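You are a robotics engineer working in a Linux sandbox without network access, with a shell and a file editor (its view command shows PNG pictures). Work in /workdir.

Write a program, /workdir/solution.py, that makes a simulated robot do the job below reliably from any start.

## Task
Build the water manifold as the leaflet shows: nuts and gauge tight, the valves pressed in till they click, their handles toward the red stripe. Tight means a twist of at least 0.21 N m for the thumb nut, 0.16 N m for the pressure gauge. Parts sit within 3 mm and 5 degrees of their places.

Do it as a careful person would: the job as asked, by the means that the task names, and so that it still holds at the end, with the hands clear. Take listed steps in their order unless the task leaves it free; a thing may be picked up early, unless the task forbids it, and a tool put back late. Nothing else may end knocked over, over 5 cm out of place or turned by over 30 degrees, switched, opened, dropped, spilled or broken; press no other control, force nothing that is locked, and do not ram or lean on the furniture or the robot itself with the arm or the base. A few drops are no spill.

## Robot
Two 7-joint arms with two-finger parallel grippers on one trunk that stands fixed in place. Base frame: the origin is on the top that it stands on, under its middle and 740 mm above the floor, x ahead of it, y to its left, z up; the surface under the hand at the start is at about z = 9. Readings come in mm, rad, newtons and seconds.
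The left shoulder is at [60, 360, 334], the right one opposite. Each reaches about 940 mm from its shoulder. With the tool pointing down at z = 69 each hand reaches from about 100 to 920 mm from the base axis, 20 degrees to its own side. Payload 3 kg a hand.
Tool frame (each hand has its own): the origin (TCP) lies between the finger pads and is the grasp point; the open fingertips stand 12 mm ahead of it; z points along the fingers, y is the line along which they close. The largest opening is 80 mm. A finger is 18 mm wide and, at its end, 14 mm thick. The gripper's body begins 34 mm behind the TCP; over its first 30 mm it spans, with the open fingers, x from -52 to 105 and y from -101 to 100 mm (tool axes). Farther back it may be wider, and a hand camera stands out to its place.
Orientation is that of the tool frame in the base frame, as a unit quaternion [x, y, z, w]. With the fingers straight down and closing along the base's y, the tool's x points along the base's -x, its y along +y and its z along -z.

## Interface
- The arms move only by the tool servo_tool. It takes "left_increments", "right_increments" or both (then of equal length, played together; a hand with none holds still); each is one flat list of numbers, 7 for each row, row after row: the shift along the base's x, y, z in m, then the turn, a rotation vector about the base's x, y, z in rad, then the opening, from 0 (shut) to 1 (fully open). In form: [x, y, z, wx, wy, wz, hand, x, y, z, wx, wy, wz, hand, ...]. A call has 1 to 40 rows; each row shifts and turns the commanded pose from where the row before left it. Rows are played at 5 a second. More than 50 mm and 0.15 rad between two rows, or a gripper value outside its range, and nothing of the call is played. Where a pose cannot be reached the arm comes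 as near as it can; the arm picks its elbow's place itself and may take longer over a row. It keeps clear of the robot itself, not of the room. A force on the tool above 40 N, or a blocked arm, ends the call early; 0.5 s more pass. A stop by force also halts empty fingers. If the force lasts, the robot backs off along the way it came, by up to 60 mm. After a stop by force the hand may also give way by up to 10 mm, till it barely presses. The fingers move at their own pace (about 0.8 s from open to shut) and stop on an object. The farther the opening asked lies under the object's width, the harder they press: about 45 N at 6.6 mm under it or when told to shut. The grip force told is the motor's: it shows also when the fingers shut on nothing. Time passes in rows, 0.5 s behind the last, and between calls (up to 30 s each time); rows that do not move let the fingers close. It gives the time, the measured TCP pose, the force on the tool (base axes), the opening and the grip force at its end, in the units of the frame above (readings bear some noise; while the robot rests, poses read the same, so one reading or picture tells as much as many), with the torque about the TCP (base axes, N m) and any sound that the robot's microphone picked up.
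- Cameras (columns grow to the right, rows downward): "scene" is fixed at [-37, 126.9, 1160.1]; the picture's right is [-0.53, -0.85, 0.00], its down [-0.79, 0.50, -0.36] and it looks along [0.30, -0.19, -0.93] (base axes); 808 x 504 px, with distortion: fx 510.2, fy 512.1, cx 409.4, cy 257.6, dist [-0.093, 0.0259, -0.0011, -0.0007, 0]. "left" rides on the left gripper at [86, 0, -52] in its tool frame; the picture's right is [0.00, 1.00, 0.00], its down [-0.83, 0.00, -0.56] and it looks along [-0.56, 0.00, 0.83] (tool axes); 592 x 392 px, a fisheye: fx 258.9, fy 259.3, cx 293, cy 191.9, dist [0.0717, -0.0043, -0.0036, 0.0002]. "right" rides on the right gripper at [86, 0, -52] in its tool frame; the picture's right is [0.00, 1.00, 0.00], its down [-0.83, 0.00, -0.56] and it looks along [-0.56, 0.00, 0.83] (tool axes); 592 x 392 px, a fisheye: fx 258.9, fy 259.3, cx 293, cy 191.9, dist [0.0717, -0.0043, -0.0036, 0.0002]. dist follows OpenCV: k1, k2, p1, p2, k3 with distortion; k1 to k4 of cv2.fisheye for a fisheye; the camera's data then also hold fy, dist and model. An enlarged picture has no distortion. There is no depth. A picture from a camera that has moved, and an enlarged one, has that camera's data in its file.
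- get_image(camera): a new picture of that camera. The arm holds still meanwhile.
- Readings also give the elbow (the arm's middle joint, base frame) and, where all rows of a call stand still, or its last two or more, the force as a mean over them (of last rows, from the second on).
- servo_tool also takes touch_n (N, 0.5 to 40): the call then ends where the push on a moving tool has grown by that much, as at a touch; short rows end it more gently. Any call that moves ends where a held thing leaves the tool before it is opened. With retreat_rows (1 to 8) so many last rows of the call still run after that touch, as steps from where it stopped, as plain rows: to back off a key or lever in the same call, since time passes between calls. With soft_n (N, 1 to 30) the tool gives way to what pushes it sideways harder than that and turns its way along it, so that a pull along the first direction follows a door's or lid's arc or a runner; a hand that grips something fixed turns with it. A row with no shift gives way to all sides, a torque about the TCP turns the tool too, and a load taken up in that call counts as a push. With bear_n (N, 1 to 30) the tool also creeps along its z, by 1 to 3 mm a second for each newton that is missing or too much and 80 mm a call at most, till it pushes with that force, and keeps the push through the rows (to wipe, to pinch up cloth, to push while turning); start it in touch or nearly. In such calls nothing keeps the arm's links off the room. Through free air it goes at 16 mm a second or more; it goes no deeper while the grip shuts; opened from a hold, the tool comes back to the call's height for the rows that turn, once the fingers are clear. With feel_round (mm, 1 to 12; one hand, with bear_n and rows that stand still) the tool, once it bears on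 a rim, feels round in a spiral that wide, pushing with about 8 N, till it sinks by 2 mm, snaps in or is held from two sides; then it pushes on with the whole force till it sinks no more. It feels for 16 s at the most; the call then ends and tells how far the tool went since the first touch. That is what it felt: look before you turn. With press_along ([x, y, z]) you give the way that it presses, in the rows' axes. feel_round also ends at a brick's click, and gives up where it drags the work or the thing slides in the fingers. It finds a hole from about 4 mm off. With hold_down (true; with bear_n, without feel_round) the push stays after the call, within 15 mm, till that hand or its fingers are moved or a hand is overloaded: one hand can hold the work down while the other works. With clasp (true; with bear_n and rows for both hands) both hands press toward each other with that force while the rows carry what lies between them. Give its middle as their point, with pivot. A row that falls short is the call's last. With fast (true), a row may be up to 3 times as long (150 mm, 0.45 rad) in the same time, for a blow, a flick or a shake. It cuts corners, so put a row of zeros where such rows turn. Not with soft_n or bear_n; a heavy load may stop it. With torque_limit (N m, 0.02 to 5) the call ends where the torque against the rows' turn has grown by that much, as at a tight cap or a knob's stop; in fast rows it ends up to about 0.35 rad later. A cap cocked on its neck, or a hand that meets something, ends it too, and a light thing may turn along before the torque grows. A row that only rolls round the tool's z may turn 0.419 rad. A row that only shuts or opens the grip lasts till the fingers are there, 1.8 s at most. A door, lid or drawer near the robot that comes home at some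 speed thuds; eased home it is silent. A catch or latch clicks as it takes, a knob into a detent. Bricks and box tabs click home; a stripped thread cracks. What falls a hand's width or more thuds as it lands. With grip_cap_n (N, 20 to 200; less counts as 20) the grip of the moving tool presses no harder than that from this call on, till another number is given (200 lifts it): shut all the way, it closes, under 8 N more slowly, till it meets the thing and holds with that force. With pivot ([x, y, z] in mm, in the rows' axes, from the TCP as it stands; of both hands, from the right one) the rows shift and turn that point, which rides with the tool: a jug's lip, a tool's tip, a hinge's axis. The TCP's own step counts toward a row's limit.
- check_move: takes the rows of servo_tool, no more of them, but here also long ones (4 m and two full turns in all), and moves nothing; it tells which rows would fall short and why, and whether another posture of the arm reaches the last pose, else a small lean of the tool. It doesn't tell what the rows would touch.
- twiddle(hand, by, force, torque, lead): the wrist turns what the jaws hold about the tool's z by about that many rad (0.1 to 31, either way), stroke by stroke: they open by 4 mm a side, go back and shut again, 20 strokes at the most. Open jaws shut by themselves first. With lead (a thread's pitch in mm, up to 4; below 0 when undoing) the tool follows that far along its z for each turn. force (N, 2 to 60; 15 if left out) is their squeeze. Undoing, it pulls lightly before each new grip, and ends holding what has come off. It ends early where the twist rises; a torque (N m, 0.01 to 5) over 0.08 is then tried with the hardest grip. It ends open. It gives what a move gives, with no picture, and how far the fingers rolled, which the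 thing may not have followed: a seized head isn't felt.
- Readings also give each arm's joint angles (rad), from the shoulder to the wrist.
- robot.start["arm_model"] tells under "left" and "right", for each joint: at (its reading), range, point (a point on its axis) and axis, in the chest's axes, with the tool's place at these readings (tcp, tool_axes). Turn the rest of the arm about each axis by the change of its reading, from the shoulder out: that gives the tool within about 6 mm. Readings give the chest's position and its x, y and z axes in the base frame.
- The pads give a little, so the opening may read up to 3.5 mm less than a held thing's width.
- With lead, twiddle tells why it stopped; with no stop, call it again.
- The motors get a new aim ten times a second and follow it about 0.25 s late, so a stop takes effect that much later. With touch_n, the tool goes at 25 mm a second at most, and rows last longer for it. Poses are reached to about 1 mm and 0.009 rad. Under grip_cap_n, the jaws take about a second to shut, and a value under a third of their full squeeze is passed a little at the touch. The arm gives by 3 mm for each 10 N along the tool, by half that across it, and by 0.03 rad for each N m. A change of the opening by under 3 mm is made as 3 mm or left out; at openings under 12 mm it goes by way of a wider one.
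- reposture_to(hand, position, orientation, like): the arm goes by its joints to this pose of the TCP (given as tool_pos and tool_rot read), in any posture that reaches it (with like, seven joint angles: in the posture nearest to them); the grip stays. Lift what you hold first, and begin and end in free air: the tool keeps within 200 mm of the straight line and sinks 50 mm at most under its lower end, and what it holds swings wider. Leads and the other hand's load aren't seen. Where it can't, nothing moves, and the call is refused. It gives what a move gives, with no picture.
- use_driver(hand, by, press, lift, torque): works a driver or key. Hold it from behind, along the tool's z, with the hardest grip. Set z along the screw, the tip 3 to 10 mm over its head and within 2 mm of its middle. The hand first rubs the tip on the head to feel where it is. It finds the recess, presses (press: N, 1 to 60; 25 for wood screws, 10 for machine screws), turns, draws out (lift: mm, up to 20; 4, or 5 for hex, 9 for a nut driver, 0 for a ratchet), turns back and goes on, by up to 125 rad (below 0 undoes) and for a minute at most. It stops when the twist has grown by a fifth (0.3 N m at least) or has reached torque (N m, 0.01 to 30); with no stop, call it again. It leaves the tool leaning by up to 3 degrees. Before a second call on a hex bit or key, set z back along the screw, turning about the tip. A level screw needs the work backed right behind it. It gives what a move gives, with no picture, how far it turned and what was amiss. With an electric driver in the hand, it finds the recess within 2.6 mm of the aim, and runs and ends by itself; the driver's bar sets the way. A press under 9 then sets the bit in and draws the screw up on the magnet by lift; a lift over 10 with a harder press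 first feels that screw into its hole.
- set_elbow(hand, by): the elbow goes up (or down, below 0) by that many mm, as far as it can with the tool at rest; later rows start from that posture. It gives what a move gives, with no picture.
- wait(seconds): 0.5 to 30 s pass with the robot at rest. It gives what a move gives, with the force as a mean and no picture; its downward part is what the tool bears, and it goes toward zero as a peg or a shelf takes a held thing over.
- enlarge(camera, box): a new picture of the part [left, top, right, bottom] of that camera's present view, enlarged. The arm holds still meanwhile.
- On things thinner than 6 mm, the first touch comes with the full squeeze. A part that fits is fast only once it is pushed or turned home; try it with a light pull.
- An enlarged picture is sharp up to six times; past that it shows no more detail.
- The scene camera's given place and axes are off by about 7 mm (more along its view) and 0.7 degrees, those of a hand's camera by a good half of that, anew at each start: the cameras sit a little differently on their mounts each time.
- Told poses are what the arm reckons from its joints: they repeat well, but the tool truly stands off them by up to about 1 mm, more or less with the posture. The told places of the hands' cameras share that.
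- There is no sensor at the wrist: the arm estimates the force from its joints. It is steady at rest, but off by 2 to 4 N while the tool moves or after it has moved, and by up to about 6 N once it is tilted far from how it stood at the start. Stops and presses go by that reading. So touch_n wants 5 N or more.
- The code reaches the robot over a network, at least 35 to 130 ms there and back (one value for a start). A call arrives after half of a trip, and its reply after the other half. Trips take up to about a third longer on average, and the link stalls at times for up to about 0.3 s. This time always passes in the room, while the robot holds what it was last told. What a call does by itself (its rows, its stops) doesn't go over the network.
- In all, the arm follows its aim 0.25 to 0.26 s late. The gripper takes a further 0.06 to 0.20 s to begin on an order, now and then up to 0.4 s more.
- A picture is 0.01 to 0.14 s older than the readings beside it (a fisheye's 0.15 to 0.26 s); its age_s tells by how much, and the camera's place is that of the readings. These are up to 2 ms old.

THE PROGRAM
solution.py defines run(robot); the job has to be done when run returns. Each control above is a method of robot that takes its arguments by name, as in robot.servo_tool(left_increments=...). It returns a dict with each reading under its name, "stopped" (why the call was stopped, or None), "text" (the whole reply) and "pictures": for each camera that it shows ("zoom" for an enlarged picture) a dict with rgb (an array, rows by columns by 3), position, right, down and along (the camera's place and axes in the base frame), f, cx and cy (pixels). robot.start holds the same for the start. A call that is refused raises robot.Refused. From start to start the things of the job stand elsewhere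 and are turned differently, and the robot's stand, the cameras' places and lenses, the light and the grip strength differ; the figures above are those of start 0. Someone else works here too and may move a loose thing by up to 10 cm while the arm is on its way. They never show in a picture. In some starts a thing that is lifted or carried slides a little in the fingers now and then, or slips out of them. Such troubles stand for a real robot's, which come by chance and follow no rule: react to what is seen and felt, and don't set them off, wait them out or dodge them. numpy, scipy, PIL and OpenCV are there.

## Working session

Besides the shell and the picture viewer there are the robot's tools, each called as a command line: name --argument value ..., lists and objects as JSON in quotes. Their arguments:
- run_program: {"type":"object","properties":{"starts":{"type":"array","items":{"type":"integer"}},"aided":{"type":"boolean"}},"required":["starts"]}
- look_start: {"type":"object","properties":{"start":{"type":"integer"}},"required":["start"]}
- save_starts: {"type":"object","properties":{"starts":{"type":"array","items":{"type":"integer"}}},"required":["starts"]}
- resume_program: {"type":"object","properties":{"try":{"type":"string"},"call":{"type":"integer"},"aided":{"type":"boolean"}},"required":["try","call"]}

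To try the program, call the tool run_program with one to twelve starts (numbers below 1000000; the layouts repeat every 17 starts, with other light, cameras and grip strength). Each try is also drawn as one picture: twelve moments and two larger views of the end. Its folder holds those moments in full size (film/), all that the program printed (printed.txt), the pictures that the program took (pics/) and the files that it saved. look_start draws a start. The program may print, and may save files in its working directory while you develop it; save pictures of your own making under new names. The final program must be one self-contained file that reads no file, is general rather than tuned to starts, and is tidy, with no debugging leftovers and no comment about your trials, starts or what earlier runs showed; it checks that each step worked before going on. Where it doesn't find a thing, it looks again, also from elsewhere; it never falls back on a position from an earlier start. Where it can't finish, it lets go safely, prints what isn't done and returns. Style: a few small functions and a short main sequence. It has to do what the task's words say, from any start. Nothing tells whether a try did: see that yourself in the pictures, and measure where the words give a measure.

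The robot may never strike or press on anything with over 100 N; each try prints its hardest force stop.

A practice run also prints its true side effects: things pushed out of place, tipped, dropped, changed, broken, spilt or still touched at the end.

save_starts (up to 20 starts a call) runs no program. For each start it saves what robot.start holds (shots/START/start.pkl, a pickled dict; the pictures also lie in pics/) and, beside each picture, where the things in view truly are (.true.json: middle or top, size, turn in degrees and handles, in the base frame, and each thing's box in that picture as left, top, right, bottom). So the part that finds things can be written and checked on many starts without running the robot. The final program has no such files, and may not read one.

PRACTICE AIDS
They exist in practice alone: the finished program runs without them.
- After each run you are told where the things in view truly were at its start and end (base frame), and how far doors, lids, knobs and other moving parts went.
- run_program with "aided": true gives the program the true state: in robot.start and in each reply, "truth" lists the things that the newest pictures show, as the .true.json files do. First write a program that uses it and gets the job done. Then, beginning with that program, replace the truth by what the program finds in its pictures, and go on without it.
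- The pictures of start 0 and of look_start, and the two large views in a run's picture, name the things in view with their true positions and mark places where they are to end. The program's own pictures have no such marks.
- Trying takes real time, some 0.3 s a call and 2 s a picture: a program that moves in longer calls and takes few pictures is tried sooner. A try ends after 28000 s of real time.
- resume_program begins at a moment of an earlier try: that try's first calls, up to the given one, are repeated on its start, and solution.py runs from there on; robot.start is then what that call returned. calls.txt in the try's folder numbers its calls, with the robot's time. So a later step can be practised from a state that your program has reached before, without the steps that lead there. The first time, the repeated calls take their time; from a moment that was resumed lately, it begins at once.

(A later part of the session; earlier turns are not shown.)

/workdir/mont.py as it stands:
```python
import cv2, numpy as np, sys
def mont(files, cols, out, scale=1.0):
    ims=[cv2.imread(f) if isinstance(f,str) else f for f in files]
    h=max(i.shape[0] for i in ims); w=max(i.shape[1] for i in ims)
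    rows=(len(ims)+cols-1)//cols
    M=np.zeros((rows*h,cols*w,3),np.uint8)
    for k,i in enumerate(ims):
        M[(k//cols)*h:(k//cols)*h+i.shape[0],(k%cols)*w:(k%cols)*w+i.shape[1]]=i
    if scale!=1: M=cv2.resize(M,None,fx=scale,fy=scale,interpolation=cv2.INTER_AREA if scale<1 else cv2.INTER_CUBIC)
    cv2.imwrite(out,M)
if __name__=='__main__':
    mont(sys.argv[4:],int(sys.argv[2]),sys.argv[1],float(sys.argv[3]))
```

run_program --starts '[7,12]' --aided true

```text
start 7: the program ran to its end; ended at 38 s after 35 calls; force stops 0; side effects: none; picture: runs/008_start7/film.png
truly, at the start (base frame, mm): hot water manifold middle [382.0, 345.0, 23.0], turned 0.0 degrees; cold water manifold middle [409.0, 262.0, 23.0], turned -4.0 degrees; clamp strap middle [126.0, 499.0, 9.0], turned 89.0 degrees; clamp strap middle [422.0, 490.0, 9.0], turned 153.0 degrees; hot outlet valve middle [674.0, -268.0, 12.0], turned 52.0 degrees; hot outlet valve middle [512.0, -58.0, 12.0], turned -122.0 degrees; hot outlet valve middle [108.0, -65.0, 12.0], turned -52.0 degrees; cold outlet valve middle [223.0, -291.0, 12.0], turned -170.0 degrees; cold outlet valve middle [346.0, -527.0, 12.0], turned 83.0 degrees; cold outlet valve middle [535.0, -182.0, 12.0], turned -18.0 degrees; thumb nut middle [408.0, -380.0, 30.0], turned -120.0 degrees; thumb nut middle [473.0, -334.0, 30.0], turned -84.0 degrees; pressure gauge middle [225.0, -52.0, 21.0], turned -162.0 degrees; manifold leaflet middle [713.0, 10.0, 133.0], turned -91.0 degrees
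truly, at the end (base frame, mm): hot water manifold middle [382.0, 345.0, 23.0], turned 0.0 degrees; cold water manifold middle [409.0, 262.0, 23.0], turned -4.0 degrees; clamp strap middle [126.0, 499.0, 9.0], turned 89.0 degrees; clamp strap middle [422.0, 490.0, 9.0], turned 153.0 degrees; hot outlet valve middle [674.0, -268.0, 12.0], turned 52.0 degrees; hot outlet valve middle [512.0, -58.0, 12.0], turned -122.0 degrees; hot outlet valve middle [108.0, -65.0, 12.0], turned -52.0 degrees; cold outlet valve middle [223.0, -291.0, 12.0], turned -170.0 degrees; cold outlet valve middle [346.0, -527.0, 12.0], turned 83.0 degrees; cold outlet valve middle [535.0, -182.0, 12.0], turned -18.0 degrees; thumb nut middle [408.0, -380.0, 30.0], turned -120.0 degrees; thumb nut middle [473.0, -334.0, 30.0], turned -84.0 degrees; pressure gauge middle [225.0, -52.0, 21.0], turned -162.0 degrees
time 37.9 26.76126503944397

start 12: the program ran to its end; ended at 42 s after 35 calls; force stops 1, the hardest at 137 N; side effects: none; picture: runs/008_start12/film.png
truly, at the start (base frame, mm): hot water manifold middle [491.0, 660.0, 23.0], turned 6.0 degrees; cold water manifold middle [269.0, 542.0, 23.0], turned 16.0 degrees; clamp strap middle [284.0, 852.0, 9.0], turned 111.0 degrees; clamp strap middle [497.0, 772.0, 9.0], turned -68.0 degrees; hot outlet valve middle [554.0, 186.0, 12.0], turned 171.0 degrees; hot outlet valve middle [598.0, -114.0, 12.0], turned 156.0 degrees; hot outlet valve middle [573.0, -12.0, 12.0], turned -143.0 degrees; cold outlet valve middle [102.0, 79.0, 12.0], turned -168.0 degrees; cold outlet valve middle [345.0, 95.0, 34.0], turned 43.0 degrees; thumb nut middle [473.0, 10.0, 30.0], turned -56.0 degrees; thumb nut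 middle [463.0, -95.0, 30.0], turned -99.0 degrees; pressure gauge middle [260.0, 37.0, 21.0], turned 57.0 degrees; manifold leaflet middle [694.0, 287.0, 133.0], turned -89.0 degrees
truly, at the end (base frame, mm): hot water manifold middle [491.0, 660.0, 23.0], turned 6.0 degrees; cold water manifold middle [269.0, 542.0, 23.0], turned 16.0 degrees; clamp strap middle [284.0, 852.0, 9.0], turned 111.0 degrees; clamp strap middle [497.0, 772.0, 9.0], turned -68.0 degrees; hot outlet valve middle [554.0, 186.0, 12.0], turned 171.0 degrees; hot outlet valve middle [598.0, -114.0, 12.0], turned 156.0 degrees; hot outlet valve middle [573.0, -12.0, 12.0], turned -143.0 degrees; cold outlet valve middle [102.0, 79.0, 12.0], turned -168.0 degrees; cold outlet valve middle [345.0, 95.0, 34.0], turned 43.0 degrees; cold outlet valve middle [204.0, -184.0, 12.0], turned 165.0 degrees; thumb nut middle [473.0, 10.0, 30.0], turned -56.0 degrees; thumb nut middle [463.0, -95.0, 30.0], turned -99.0 degrees; pressure gauge middle [260.0, 37.0, 21.0], turned 57.0 degrees
time 42.2 30.627036571502686
```

```bash
cd /workdir && ls src && wc -l src/* && cat build.sh && cat t1.py && cat runs/008_start12/calls.txt | cut -c1-260 && cat runs/008_start12/printed.txt | cut -c1-300
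```

```text
arm.py
geom.py
kin.py
move.py
shapes.py
view.py
   97 src/arm.py
   98 src/geom.py
   69 src/kin.py
  133 src/move.py
   73 src/shapes.py
  112 src/view.py
  582 total
#!/bin/bash
# usage: build.sh [extra dev files]
cd /workdir
for f in geom shapes view see kin arm move find plan work main; do [ -f src/$f.py ] && cat src/$f.py; done > solution.py
for f in "$@"; do cat $f >> solution.py; done
python3 -c "import ast;ast.parse(open('/workdir/solution.py').read())"
import pickle,time
def run(robot):
    cell=Cell(robot); LOG=[]; truth={}
    def snap(arm,tag,pts=None):
        v=arm.look(pts); LOG.append(dict(tag=tag,h=arm.name,pic=list(arm.readings['pictures'].values())[0],tool=v.tool,gap=arm.gap))
    t0=time.time()
    for arm,y in zip(cell.arms,(170,-170)):
        go_look(cell,[arm],(340,y,0),400,(0.1,)); snap(arm,'first')
    T=robot.start['truth']; ly=[t for t in T if 'leaflet' in t['name']][0]['centre'][1]
    for dx,dy in ((-110,-450),(170,-450),(170,-150),(-110,-150),(-110,150),(170,150),(170,450),(-110,450)):
        try:
            arm=go_look(cell,cell.arms,(330+dx,ly+dy,0),380,(0.0,0.3,0.55),lambda t,w:6*(1-w[:,2])*3); snap(arm,'survey')
        except Trouble as e: print(dx,dy,e)
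    print('time',cell.arms[0].readings['time_s'],time.time()-t0)
    pickle.dump((LOG,cell.arms[0].readings['truth']),open('log.pkl','wb'))
1 2.8 s reposture_to
2 5.1 s reposture_to
3 6.2 s wait
4 6.4 s get_image
5 7.9 s reposture_to
6 9.1 s wait
7 9.2 s get_image
8 10.9 s reposture_to
9 12.1 s reposture_to
10 13.2 s wait
11 13.5 s get_image
12 15.6 s reposture_to
13 16.8 s wait
14 16.9 s get_image
15 19.0 s reposture_to
16 21.1 s reposture_to
17 22.2 s wait
18 22.4 s get_image
19 24.5 s reposture_to
20 25.6 s wait
21 25.7 s get_image
22 28.4 s reposture_to
23 29.6 s wait
24 29.7 s get_image
25 31.8 s reposture_to
26 33.0 s wait
27 33.1 s get_image
28 35.5 s reposture_to
29 36.5 s reposture_to
30 37.6 s wait
31 37.7 s get_image
32 40.0 s reposture_to
33 41.0 s reposture_to
34 42.2 s wait
35 42.3 s get_image
time 42.2 30.627036571502686
```

```bash
cd /workdir && cat src/geom.py src/shapes.py src/view.py
```

```text
import contextlib
import functools
import itertools
import math

import cv2
import numpy as np
from scipy import ndimage
from scipy.optimize import least_squares
from scipy.sparse.csgraph import dijkstra
from scipy.spatial import ConvexHull
from scipy.spatial.transform import Rotation

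# ---------------------------------------------------------------- poses (4x4, mm)

X, Y, Z = np.eye(3)


def pose(p=(0, 0, 0), turn=(0, 0, 0)):
    """Pose from a position and a rotation vector or matrix."""
    T = np.eye(4)
    turn = np.asarray(turn, float)
    T[:3, :3] = turn if turn.ndim == 2 else cv2.Rodrigues(turn.copy())[0]
    T[:3, 3] = p
    return T


def shift(x=0.0, y=0.0, z=0.0):
    return pose((x, y, z))


def spin(axis, angle):
    return pose(turn=np.asarray(axis) * angle)


def inv(T):
    return pose(-T[:3, 3] @ T[:3, :3], T[:3, :3].T)


def apply(T, points):
    return np.asarray(points, float) @ T[:3, :3].T + T[:3, 3]


def rotvec(T):
    return Rotation.from_matrix(T[:3, :3]).as_rotvec()


def unit(v):
    return v / np.maximum(np.linalg.norm(v, axis=-1, keepdims=True), 1e-9)


def heading(v):
    return math.atan2(v[1], v[0])


def apart(A, B):
    """Distance (mm) and angle (rad) between two poses."""
    return np.linalg.norm(A[:3, 3] - B[:3, 3]), np.linalg.norm(rotvec(inv(A) @ B))


# ---------------------------------------------------------------- shapes


class Solid:
    """A convex piece of a thing, of one colour."""

    def __init__(self, colour, points):
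        hull = ConvexHull(points)
        self.colour = colour
        self.points = np.asarray(points, float)[hull.vertices]
        self.planes = np.unique(hull.equations.round(4), axis=0)
        self.centre = self.points.mean(0)
        self.radius = np.linalg.norm(self.points - self.centre, axis=1).max()

    def height(self, points):
        """How far the points stand over each face."""
        return points @ self.planes[:, :3].T + self.planes[:, 3]

    def entry(self, eye, rays):
        """How far along each ray the solid begins (inf: missed)."""
        speed = rays @ self.planes[:, :3].T
        t = -self.height(eye) / np.where(np.abs(speed) < 1e-9, 1e-9, speed)
        near, far = np.where(speed < 0, t, 0).max(1), np.where(speed >= 0, t, np.inf).min(1)
        return np.where(near < far, near, np.inf)


def box(colour, x, y, z, bevel=0.0):
    corners = np.array(list(itertools.product(x, y, z)), float)
    inward = np.sign(corners.mean(0) - corners) * bevel
    return Solid(colour, np.vstack([corners + inward * (1 - axis) for axis in np.eye(3)]))


def rod(colour, width, span, at=(0, 0), along=2, bevel=0.0, sides=28):
    angles = np.arange(sides) * 2 * np.pi / sides
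    rings = [(width / 2, span[0] + bevel), (width / 2, span[1] - bevel),
             (width / 2 - bevel, span[0]), (width / 2 - bevel, span[1])]
    points = [(at[0] + r * np.cos(a), at[1] + r * np.sin(a), h) for r, h in rings for a in angles]
    return Solid(colour, np.roll(points, along + 1, axis=1))


def gaps(shape, poses, things, far=60.0):
    """The room (mm, at most far) between a shape at each of its poses and the things."""
    poses = np.asarray(poses).reshape(-1, 4, 4)
    room = np.full(len(poses), float(far))
    for solids, T in things:
        M = inv(T) @ poses
        for a in shape:
            centres = M[:, :3, :3] @ a.centre + M[:, :3, 3]
            for b in solids:
                near = b.height(centres).max(-1) - a.radius < room
                if near.any():
                    R, t = M[near, :3, :3], M[near, None, :3, 3]
                    split = np.maximum(b.height(a.points @ R.swapaxes(1, 2) + t).min(1).max(1),
                                       a.height((b.points - t) @ R).min(1).max(1))
                    room[near] = np.minimum(room[near], split)
    return room


@functools.cache
def hand_shape(gap):
    """Fingers, body, camera and wrist in the tool frame."""
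    profile = [(9, 0, 12), (9, 14, 12), (9, 14, -2), (11, 0, -34), (11, 27, -34)]
    fingers = [Solid(None, [(sx * x, sy * (gap / 2 + y), z) for x, y, z in profile for sx in (1, -1)])
               for sy in (1, -1)]
    return fingers + [box(None, (-52, 34), (-102, 102), (-105, -34), 5), box(None, (20, 120), (-20, 20), (-105, -34), 3),
                      rod(None, 100, (-160, -100), sides=8)]


def bar_shape(colour):
    shape = [box(colour, (-14.6, 14.6), (-160, 159.5), (0.2, 29.7), 0.6),
             rod("brass", 26.2, (159.5, 167.5), (15, 0), 1), rod("brass", 20.6, (167.5, 185.2), (15, 0), 1, 0.7)]
    shape += [box(colour, (-18.5, 18.5), (y - 3, y + 3), (0.2, 30.8), 0.4) for y in (-118.7, 118.7)]
    for y in PORTS:
        shape += [rod(colour, 28, (29.7, 45), (0, y), bevel=0.5), rod("bore", 15.9, (44.9, 45.05), (0, y))]
    if colour == "blue":
        shape += [rod("brass", 24.6, (29.7, 45.3), (0, GAUGE_PORT), bevel=0.5),
                  rod("bore", 12.2, (45.2, 45.35), (0, GAUGE_PORT))]
    return shape


def valve_shape(colour):
    return [rod("brass", 15.3, (0, 14.7), bevel=1), rod("brass", 24.5, (14.7, 19)),
            box(colour, (-11.7, 11.7), (-11.7, 11.7), (19, 50.5), 1.2), rod(colour, 22, (50.5, 66.8), bevel=1),
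            box("pale", (17.3, 23.8), (-5.3, 5.3), (20, 54.6), 0.8)]


def plate_shape():
    """x runs from the red stripe to the blue one, y toward the inlets."""
    shape = [box("grey", (-103, 103), (-190, 190), (0, 18)),
             box("blue", (70.2, 91.8), (-19.8, 109.8), (18, 18.1)), box("red", (-91.8, -70.2), (-19.8, 109.8), (18, 18.1))]
    for y in STUDS:
        span = (y - 11.8, y + 11.8)
        shape += [box("dark", x, span, (18, top), 0.6) for x, top in
                  [((-69.8, 69.8), 26.2), ((-29.1, 29.1), 43.7), ((61, 69.7), 43.7), ((-69.7, -61), 43.7)]]
        shape.append(rod("pale", 8.2, (43.7, 79.5), (0, y), bevel=1))
    return shape


STUDS, PORTS, GAUGE_PORT = (135.0, -135.0), (91.8, 35.8, -20.2), -83.3
PLATE = plate_shape()
STRAP = [box("pale", (-67.8, 67.8), (-12, 12), (8.8, 16.9)), rod("bore", 9.4, (16.8, 16.95)),
         box("pale", (61.8, 67.8), (-12, 12), (0, 8.8)), box("pale", (-67.8, -61.8), (-12, 12), (0, 8.8))]
NUT = [rod("brass", 17, (0, 7)), rod("dark", 31.3, (7, 18.9), bevel=0.3)]
GAUGE = [rod("brass", 11.5, (0, 10)), rod("brass", 19, (10, 19.5)), rod("pale", 49.8, (19.5, 41.8), bevel=0.7)]
BLOCK = [box("brown", (-108, 108), (-108, 108), (0, 20))]
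LEAFLET = [Solid("pale", [(x, y, z) for x, z in [(0, 0), (134, 265), (193, 0)] for y in (-210, 210)])]
TABLE = [box("wood", (-2000, 2000), (-2000, 2000), (-100, 0))]
WALLS = [box(None, (480, 900), (-2000, 2000), (0, 1500)), box(None, (-1000, 900), (-1200, -760), (0, 1500))]
POLE = [rod(None, 104, (0, 60), sides=12), box(None, (-120, 72), (-36, 36), (60, 122)),
        box(None, (-200, 25), (-45, 45), (122, 1200))]
FOOT = [rod(None, 160, (0, 60), sides=12), box(None, (-155, 0), (-95, 95), (0, 140)), rod(None, 124, (60, 400), sides=12)]


# ---------------------------------------------------------------- pictures

TINTS = {"red": (1, -1, 0), "blue": (-1, 0, 1), "brass": (0, 1, -1), "dark": (-.33, -.33, -.33),
         "bore": (-.33, -.33, -.33), "brown": (-.33, -.33, -.33), "pale": (-.6, 0, 1.2)}


class View:
    """One picture with the pose of its camera."""

    def __init__(self, picture, mount=np.eye(4)):
        axes = np.array([picture["right"], picture["down"], picture["along"]]).T
        self.told = pose(picture["position"], Rotation.from_matrix(axes).as_matrix())
        self.T = self.told @ mount
        self.rgb = picture["rgb"]
        self.logs = np.log(cv2.GaussianBlur(self.rgb.astype(np.float32), (0, 0), 0.8) + 12)
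        self.f = np.array([picture["f"], picture.get("fy", picture["f"])])
        self.centre = np.array([picture["cx"], picture["cy"]])
        self.dist = picture["dist"] if picture.get("model") == "fisheye" else None

    def bend(self, angle):
        """Image radius, in focal lengths, of a ray this far off the axis."""
        if self.dist is None:
            return np.tan(np.minimum(angle, 1.5))
        return angle * np.polyval([*self.dist[::-1], 1], np.minimum(angle, 1.5) ** 2)

    def project(self, points, camera=None):
        p = apply(inv(self.T if camera is None else camera), points)
        r = np.hypot(p[..., 0], p[..., 1]) + 1e-9
        return self.centre + self.f * p[..., :2] * (self.bend(np.arctan2(r, p[..., 2])) / r)[..., None]

    def rays(self, pixels):
        q = (np.asarray(pixels, float) - self.centre) / self.f
        angles = np.linspace(0, 1.5, 1500)
        angle = np.interp(np.linalg.norm(q, axis=-1), self.bend(angles), angles)[..., None]
        return np.concatenate([unit(q) * np.sin(angle), np.cos(angle)], -1) @ self.T[:3, :3].T

    def on_level(self, pixels, z):
        rays = self.rays(pixels)
        return self.T[:3, 3] + rays * ((z - self.T[2, 3]) / rays[..., 2:])

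    def inside(self, pixels, margin=2):
        return ((pixels > margin) & (pixels < np.array(self.rgb.shape[1::-1]) - margin - 1)).all(-1)

    def sample(self, image, pixels):
        return cv2.remap(image, pixels.astype(np.float32), None, cv2.INTER_LINEAR, borderMode=cv2.BORDER_REPLICATE)


def outline(solid, eye, step):
    """Points on a solid's outline as seen from eye, and the outward directions there."""
    ahead = unit(solid.centre - eye)
    across = unit(np.cross(ahead, (0.31, 0.73, 0.61)))
    d = solid.points - eye
    flat = np.stack([d @ across, d @ np.cross(ahead, across)], 1) / np.maximum(d @ ahead, 1)[:, None]
    ring = solid.points[cv2.convexHull(flat.astype(np.float32), returnPoints=False).ravel()]
    edges = np.roll(ring, -1, 0) - ring
    lengths = np.linalg.norm(np.cross(edges, unit(ring - eye)), axis=1) + 1e-9
    ends = np.cumsum(lengths)
    s = np.arange(step / 2, ends[-1], step)
    i = np.searchsorted(ends, s)
    points = ring[i] + edges[i] * (1 - (ends[i] - s) / lengths[i])[:, None]
    return points, unit(np.cross(edges[i], points - eye))


def visible_outline(view, shape, T, others, step):
    """Outline points of a thing that nothing hides and that have another colour beside them."""
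    eye = apply(inv(T), view.T[:3, 3])
    pieces = [(s, *outline(s, eye, step)) for s in shape if s.colour in TINTS]
    owner = np.concatenate([[k] * len(p[1]) for k, p in enumerate(pieces)]).astype(int)
    points, out = (np.vstack([p[k] for p in pieces]) for k in (1, 2))
    colour = np.array([p[0].colour for p in pieces])[owner]
    depth = np.linalg.norm(points - eye, axis=1)
    keep = view.inside(view.project(apply(T, points)), 4)
    for solids, U in [(shape, T), *others]:
        M = inv(U) @ T
        origin = apply(M, eye)
        on, beside = (unit(points + side * out - eye) @ M[:3, :3].T for side in (-0.2, 1.0))
        for solid in solids:
            towards = solid.centre - origin
            i = np.flatnonzero(keep & (np.linalg.norm(np.cross(on, towards), axis=1) < solid.radius + 5))
            if not len(i):
                continue
            hidden = (solid.entry(origin, on[i]) < depth[i] - 1) & np.array([p[0] is not solid for p in pieces])[owner[i]]
            next_to = solid.entry(origin, beside[i])
            keep[i] = ~(hidden | (next_to < np.where((colour[i] == solid.colour) | (solid.colour is None), np.inf, depth[i] - 8)))
    return points[keep], out[keep], colour[keep]


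def find_edges(view, shape, T, others, reach, step):
    """For each outline point the nearby place in the picture where its colour ends."""
    points, out, colour = visible_outline(view, shape, T, others, step)
    if not len(points):
        return points, np.zeros((0, 2)), np.zeros((0, 2)), np.zeros(0)
    pixels = view.project(apply(T, points))
    per_mm = view.project(apply(T, points + out)) - pixels
    scale = np.linalg.norm(per_mm, axis=1)
    n = int(np.clip(reach * np.median(scale), 3, 40)) + 1
    offsets = np.arange(-n, n + 1)
    lines = view.sample(view.logs, pixels[:, None] + offsets[None, :, None] * unit(per_mm)[:, None])
    fall = -np.gradient(np.einsum("ijk,ik->ij", lines, np.array([TINTS[c] for c in colour])), axis=1)
    best = (fall * (1 - 0.5 * (offsets / n) ** 2))[:, 1:-1].argmax(1) + 1
    a, b, c = (fall[np.arange(len(best)), best + k] for k in (-1, 0, 1))
    place = offsets[best] + np.clip((c - a) / np.maximum(2 * (2 * b - a - c), 1e-6), -1, 1)
    weight = np.clip((b - 0.008) / 0.03, 0, 1) * (b >= np.maximum(a, c))
    return points, pixels + place[:, None] * unit(per_mm), per_mm / scale[:, None] ** 2, weight


def misfit(view, edges, T, camera=None):
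    """How far (mm) each outline point lies from the edge that was found for it."""
    points, pixels, normal, _ = edges
    return ((view.project(apply(T, points), camera) - pixels) * normal).sum(1)
```

```bash
cd /workdir && cat src/kin.py src/arm.py src/move.py; cat dev.py
```

```text
# ---------------------------------------------------------------- kinematics


class Chain:
    """The joints of one arm."""

    def __init__(self, model, chest):
        self.at, self.axis = np.array(model["at"]), unit(np.array(model["axis"]) @ chest[:3, :3].T)
        self.point = apply(chest, model["point"])
        self.low, self.high = np.array(model["range"]).T
        self.tool = chest @ pose(model["tcp"], Rotation.from_matrix(np.array(model["tool_axes"]).T).as_matrix())
        self.rest = np.array([0, 0, 0, 2.1, 0, 1.0, (self.low[6] + self.high[6]) / 2])

    def forward(self, q):
        """Tool poses, joint places and joint axes for rows of joint angles."""
        T = np.tile(np.eye(4), (len(q), 1, 1))
        points, axes = [], []
        for axis, point, angle in zip(self.axis, self.point, (q - self.at).T):
            points.append(T[:, :3, :3] @ point + T[:, :3, 3])
            axes.append(T[:, :3, :3] @ axis)
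            step = np.tile(np.eye(4), (len(q), 1, 1))
            step[:, :3, :3] = Rotation.from_rotvec(angle[:, None] * axis).as_matrix()
            step[:, :3, 3] = point - step[:, :3, :3] @ point
            T = T @ step
        return T @ self.tool, np.stack(points, 1), np.stack(axes, 1)

    def follow(self, goals, q, rounds=40):
        """Joint angles near q that reach the goals, and whether they do."""
        q = np.array(q, float)
        for k in range(rounds + 1):
            T, points, axes = self.forward(q)
            turn = Rotation.from_matrix(goals[:, :3, :3] @ T[:, :3, :3].swapaxes(1, 2)).as_rotvec()
            error = np.hstack([(goals - T)[:, :3, 3] / 400, turn])
            if k == rounds:
                return q, np.abs(error).max(1) < 0.003
            J = np.concatenate([np.cross(axes, T[:, None, :3, 3] - points) / 400, axes], 2).swapaxes(1, 2)
            room = np.clip(np.stack([q - self.low, self.high - q]), 0.05, 0.6)
            ease = (k < rounds - 8) * np.clip(
                (self.rest - q) * [.02, 0, .15, 0, .05, 0, .02] + 0.03 * (1 / room[0] - 1 / room[1]), -0.3, 0.3)
            wanted = error[..., None] - J @ ease[..., None]
            move = ease + (J.swapaxes(1, 2) @ np.linalg.solve(J @ J.swapaxes(1, 2) + 1e-3 * np.eye(6), wanted))[..., 0]
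            q = np.clip(q + move / np.maximum(1, np.abs(move).max(1, keepdims=True) / 0.4), self.low + .02, self.high - .02)

    def strain(self, q):
        """How awkward a posture is: far from rest, near a limit or nearly stretched."""
        room = np.minimum(q - self.low, self.high - q)
        return ((q - self.rest) ** 2 @ [.1, .1, .3, .1, .15, .1, .05] + (np.maximum(0.35 - room, 0) ** 2).sum(1) * 25
                + np.maximum(1.0 - q[:, 3], 0) ** 2 * 20)

    def solve(self, goals):
        """The easiest posture for each goal and its strain (inf: out of reach)."""
        goals = np.array(goals).reshape(-1, 4, 4)
        seeds = np.tile(self.rest, (3, len(goals), 1))
        reach = goals[:, :2, 3] - 150 * goals[:, :2, 2] - self.point[0, :2]
        seeds[..., 0] = np.arctan2(reach[:, 1], reach[:, 0]) * self.axis[0, 2]
        seeds[..., 6] += np.array([-2.0, 0, 2.0])[:, None]
        q, reached = self.follow(np.tile(goals, (3, 1, 1)), seeds.reshape(-1, 7))
        strain = np.where(reached, self.strain(q), np.inf).reshape(3, -1)
        return q.reshape(3, -1, 7)[strain.argmin(0), np.arange(len(goals))], strain.min(0)

    def links(self, q):
        """Centres of balls that enclose the arm from the shoulder to the wrist."""
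        T, points, _ = self.forward(q)
        shoulder, elbow, wrist = points[:, 1], points[:, 3], points[:, 5]
        return np.stack([shoulder + (elbow - shoulder) * k for k in (.3, .65, 1)]
                        + [elbow + (wrist - elbow) * k for k in (.25, .5, .75, 1)]
                        + [T[:, :3, 3] - k * T[:, :3, 2] for k in (170, 240)], 1)


# ---------------------------------------------------------------- the arms

LINK_RADIUS = 68
BALL = [Solid(None, LINK_RADIUS * 1.12 * unit(np.array(list(itertools.product((-1, 0, 1), repeat=3)))))]


class Trouble(Exception):
    """A step did not work."""


class Arm:
    """One arm with its gripper and its camera."""

    def __init__(self, robot, readings, name):
        self.robot, self.readings, self.name = robot, readings, name
        chest = pose(readings["chest position"], np.array(readings["chest axes"]).T)
        self.chain = Chain(readings["arm_model"][name], chest)
        self.foot = (FOOT, shift(*self.chain.point[0, :2]))
        self.lens = View(readings["pictures"][name])
        self.camera = inv(self.T) @ self.lens.told
        self.mount = np.eye(4)
        self.opening = self.gap
        self.load = None

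    def read(self, what):
        return np.array(self.readings[f"{self.name}_{what}"], float)

    @property
    def T(self):
        return pose(self.read("tool_pos"), Rotation.from_quat(self.read("tool_rot")).as_matrix())

    @property
    def q(self):
        return self.read("joint angles")

    @property
    def gap(self):
        return float(self.read("finger_gap"))

    def shape(self):
        """The hand and what it holds, in the tool frame."""
        held = [Solid(None, apply(self.load.grasp_inverse, s.points)) for s in self.load.kind.shape] if self.load else []
        return hand_shape(round(self.gap)) + held

    def body(self):
        """The whole arm as things."""
        return [(self.shape(), self.T)] + [(BALL, pose(p)) for p in self.chain.links(self.q[None])[0]]

    def call(self, control, **arguments):
        try:
            reply = getattr(self.robot, control)(**arguments)
        except self.robot.Refused as refusal:
            raise Trouble(f"{control} was refused: {refusal}") from None
        self.readings.update(reply)
        return reply

    def play(self, step, turn, count, **guards):
        row = [*np.divide(step, 1000), *turn, min(self.opening / 80, 1)]
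        return self.call("servo_tool", **{f"{self.name}_increments": [float(v) for v in row] * count}, **guards)

    def rest(self, seconds=0.5):
        return self.call("wait", seconds=seconds)

    def grip(self, opening):
        self.opening = opening
        return self.play((0, 0, 0), (0, 0, 0), 3)

    def slide(self, goal, pace=5.0, **guards):
        """Move the tool straight to a pose, pace mm a row; the reply tells of a stop."""
        step, turn = (goal - self.T)[:3, 3], rotvec(goal @ inv(self.T))
        count = int(min(40, max(np.linalg.norm(step) / pace, np.linalg.norm(turn) * 100 / pace) + 1))
        return self.play(step / count, turn / count, count, **guards)

    def swing(self, goal, q):
        """Move by the joints to a pose, in the posture q."""
        reply = self.call("reposture_to", hand=self.name, position=goal[:3, 3].tolist(), like=q.tolist(),
                          orientation=Rotation.from_matrix(goal[:3, :3]).as_quat().tolist())
        if reply["stopped"] or apart(self.T, goal)[0] > 8:
            raise Trouble(f"the {self.name} arm stopped on its way: {reply['stopped']}")

    def look(self, points=None):
        """A picture from the hand, enlarged on the points if some are given."""
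        self.rest()
        if points is None:
            view = View(self.call("get_image", camera=self.name)["pictures"][self.name], self.mount)
        else:
            pixels = self.lens.project(points, self.T @ self.camera @ self.mount)
            size = np.array(self.lens.rgb.shape[1::-1])
            middle = np.clip((pixels.min(0) + pixels.max(0)) / 2, 30, size - 30)
            half = np.clip(np.ptp(pixels, axis=0) / 2 + 8, 40, 170)
            frame = np.concatenate([np.maximum(middle - half, 0), np.minimum(middle + half, size)])
            view = View(self.call("enlarge", camera=self.name, box=[int(v) for v in frame])["pictures"]["zoom"], self.mount)
        view.tool = view.told @ inv(self.camera)
        view.hand = (hand_shape(round(self.gap))[:3], view.tool)
        return view


# ---------------------------------------------------------------- free moves

DOWN = spin(Y, np.pi)


class Cell:
    """The arms and what is known of the room."""

    def __init__(self, robot):
        readings = dict(robot.start)
        self.arms = [Arm(robot, readings, name) for name in ("left", "right")]
        self.fixtures = [(TABLE, np.eye(4)), (POLE, np.eye(4))]
        self.unseen = [([box(None, (100, 900), (-900, 1100), (0, 130)), box(None, (560, 900), (-900, 1100), (0, 255))],
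                        np.eye(4))]
        self.parts = []
        self.plate = None

    def other(self, arm):
        return self.arms[arm is self.arms[0]]

    def things(self, without=None):
        """All that stands still."""
        held = [arm.load for arm in self.arms]
        return (self.fixtures + [arm.foot for arm in self.arms]
                + [(p.kind.shape, p.T) for p in self.parts if p is not without and p not in held])

    def room(self, arm, q, shape=None, with_other=False, without=None):
        """How much room the hand, its load and the links have in each posture."""
        things = self.things(without) + self.unseen + (self.other(arm).body() if with_other else [])
        links, room = arm.chain.links(q), gaps(shape or arm.shape(), arm.chain.forward(q)[0], things)
        for solids, T in things:
            for solid in solids if solids is not arm.foot[0] or T is not arm.foot[1] else []:
                room = np.minimum(room, solid.height(apply(inv(T), links)).max(2).min(1) - LINK_RADIUS)
        return room


def leg_is_free(cell, arm, a, b, ends):
    """Whether the straight way in joint space has room; ends are the postures that may have less, with theirs."""
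    q = np.linspace(a, b, int(np.abs(b - a).max() / 0.04) + 3)
    places = arm.chain.forward(q)[0][:, :3, 3]
    need = np.min([np.minimum(30, room - 3 + 60 * np.abs(q - end).max(1)) for end, room in ends], 0)
    return (places[:, 2].min() > min(places[0, 2], places[-1, 2]) - 35
            and np.linalg.norm(places - np.linspace(places[0], places[-1], len(q)), axis=1).max() < 170
            and (cell.room(arm, q, with_other=True) > need).all())


def find_way(cell, arm, goal):
    """Postures that lead from the arm's own to the goal posture."""
    ends = np.array([arm.q, goal])
    tight = list(zip(ends, cell.room(arm, ends, with_other=True)))
    if leg_is_free(cell, arm, *ends, tight):
        return [goal]
    rng = np.random.default_rng(0)
    mixed = ends[0] + rng.uniform(-0.1, 1.1, (300, 1)).clip(0, 1) * (ends[1] - ends[0])
    mixed += rng.normal(size=(300, 7)) * rng.uniform(0.05, 0.5, (300, 1)) - [0, .15, 0, .1, 0, 0, 0]
    mixed = mixed.clip(arm.chain.low + 0.1, arm.chain.high - 0.1)
    nodes = np.vstack([ends, mixed[cell.room(arm, mixed, with_other=True) > 40][:100]])
    lengths = np.linalg.norm((nodes[:, None] - nodes) * [2, 2, 2, 2, 1, 1, .5], axis=2) + 0.5
    lengths[0, 1], checked = np.inf, set()
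    for _ in range(150):
        total, before = dijkstra(lengths, indices=0, return_predecessors=True)
        if np.isinf(total[1]):
            break
        way = [1]
        while way[0]:
            way.insert(0, before[way[0]])
        for leg in itertools.pairwise(way):
            if leg not in checked and not leg_is_free(cell, arm, *nodes[list(leg)], tight):
                lengths[leg] = np.inf
                break
            checked.add(leg)
        else:
            return list(nodes[way[1:]])
    return None


def park(cell, arm, clear_of):
    """Fold an arm up, away from the given points."""
    headings = np.radians(np.arange(-100, 101, 20))
    q = np.array([[a, lean, 0, 2.4, 0, 0.75 - lean, arm.q[6]] for a in headings for lean in (-0.5, -0.9)])
    q[:, 6] = q[:, 6].clip(-2.5, 1)
    tools = arm.chain.forward(q)[0]
    own = np.hstack([arm.chain.links(q), tools[:, None, :3, 3]])
    distance = np.linalg.norm(own[:, :, None] - clear_of, axis=3).min((1, 2))
    cost = np.abs(q - arm.q).sum(1) * 15 - np.minimum(distance, 400) + 1e4 * (cell.room(arm, q, with_other=True) < 40)
    for k in np.argsort(cost)[:4]:
        if way := find_way(cell, arm, q[k]):
            for posture in way:
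                arm.swing(arm.chain.forward(posture[None])[0][0], posture)
            return


def travel(cell, arm, goal, q, beside_other=False):
    """Bring the tool to a pose through free air; the other arm makes way unless they are to meet."""
    other = cell.other(arm)
    swept = np.linspace(arm.q, q, 6)[1:]
    wanted = np.vstack([*arm.chain.links(swept), arm.chain.forward(swept)[0][:, :3, 3], apply(goal, [0, 0, 80])])
    taken = np.vstack([other.chain.links(other.q[None])[0], other.T[:3, 3]])
    if not beside_other and np.linalg.norm(wanted[:, None] - taken, axis=2).min() < 270:
        park(cell, other, wanted)
    way = find_way(cell, arm, q)
    if way is None:
        raise Trouble(f"the {arm.name} arm has no free way")
    for posture in way[:-1]:
        arm.swing(arm.chain.forward(posture[None])[0][0], posture)
    arm.swing(goal, q)


def viewpoints(cell, arm, target, distance, leans):
    """Tool poses and postures that look at a point, the direction of each look, and its cost."""
    sight = apply(arm.camera, [0, -0.12 * distance, distance])
    tools = np.array([pose(target) @ spin(Z, yaw) @ spin(Y, 0.48 - lean) @ DOWN @ pose(-sight)
                      for lean in leans for yaw in np.radians(np.arange(0, 360, 30))])
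    q, strain = arm.chain.solve(tools)
    eyes = (tools @ arm.camera)[:, :3, 3]
    cost = strain + 0.3 * np.abs(q - arm.q).max(1) + np.where(cell.room(arm, q) < 25, np.inf, 0)
    return tools, q, unit(eyes - target), cost


def go_look(cell, arms, target, distance, leans=(0.0, 0.3), extra=lambda tools, ways: 0):
    """Bring the best placed of the arms to where its camera looks at a point."""
    options = []
    for arm in arms:
        tools, q, ways, cost = viewpoints(cell, arm, np.array(target, float), distance, leans)
        options += zip(cost + extra(tools, ways), itertools.repeat(arm), tools, q)
    for cost, arm, tool, q in sorted(options, key=lambda option: option[0])[:4]:
        if cost < 30:
            with contextlib.suppress(Trouble):
                travel(cell, arm, tool, q)
                return arm
    raise Trouble("no camera can be brought there")
import pickle,sys,glob,json,os
for f in ['geom','shapes','view','see','kin','arm','move','find','plan','work','main']:
    if os.path.exists(f'/workdir/src/{f}.py'): exec(compile(open(f'/workdir/src/{f}.py').read(),f,'exec'))
from mont import mont
np.set_printoptions(precision=2,suppress=True,linewidth=160)
def ortho(view,T,xs,ys,res,grid=10):
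    """rectified on plane z=0 of T; picture: x up, y left"""
    gx=np.arange(xs[1],xs[0],-res); gy=np.arange(ys[1],ys[0],-res)
    P=np.stack(np.broadcast_arrays(gx[:,None],gy[None,:],0.),-1)
    im=view.sample(view.rgb,view.project(apply(T,P)))[...,::-1].copy()
    if grid:
        o=im.copy()
        for x in np.arange(np.ceil(xs[0]/grid)*grid,xs[1],grid):
            r=int(round((xs[1]-x)/res)); cv2.line(o,(0,r),(im.shape[1],r),(0,255,0),1); cv2.putText(im,'%d'%x,(0,r),0,.35,(0,0,0))
        for y in np.arange(np.ceil(ys[0]/grid)*grid,ys[1],grid):
            c=int(round((ys[1]-y)/res)); cv2.line(o,(c,0),(c,im.shape[0]),(0,255,0),1); cv2.putText(im,'%d'%y,(c-8,10),0,.3,(0,0,0))
        im=cv2.addWeighted(im,.8,o,.2,0)
    return im
def draw(view,things,others=(),step=1.5,scale=1,im=None):
    if im is None: im=cv2.resize(view.rgb[...,::-1].copy(),None,fx=scale,fy=scale,interpolation=cv2.INTER_CUBIC)
    for k,(shape,T) in enumerate(things):
        p,o,c=visible_outline(view,shape,T,[t for j,t in enumerate(things) if j!=k]+list(others),step)
        if len(p):
            for u in (view.project(apply(T,p))+.5)*scale-.5: cv2.circle(im,(int(u[0]*16),int(u[1]*16)),12,(0,255,0),-1,cv2.LINE_AA,4)
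    return im
def loadpic(f):
    p=json.load(open(f[:-4]+'.json')); p['rgb']=cv2.imread(f)[...,::-1].copy(); return p
```

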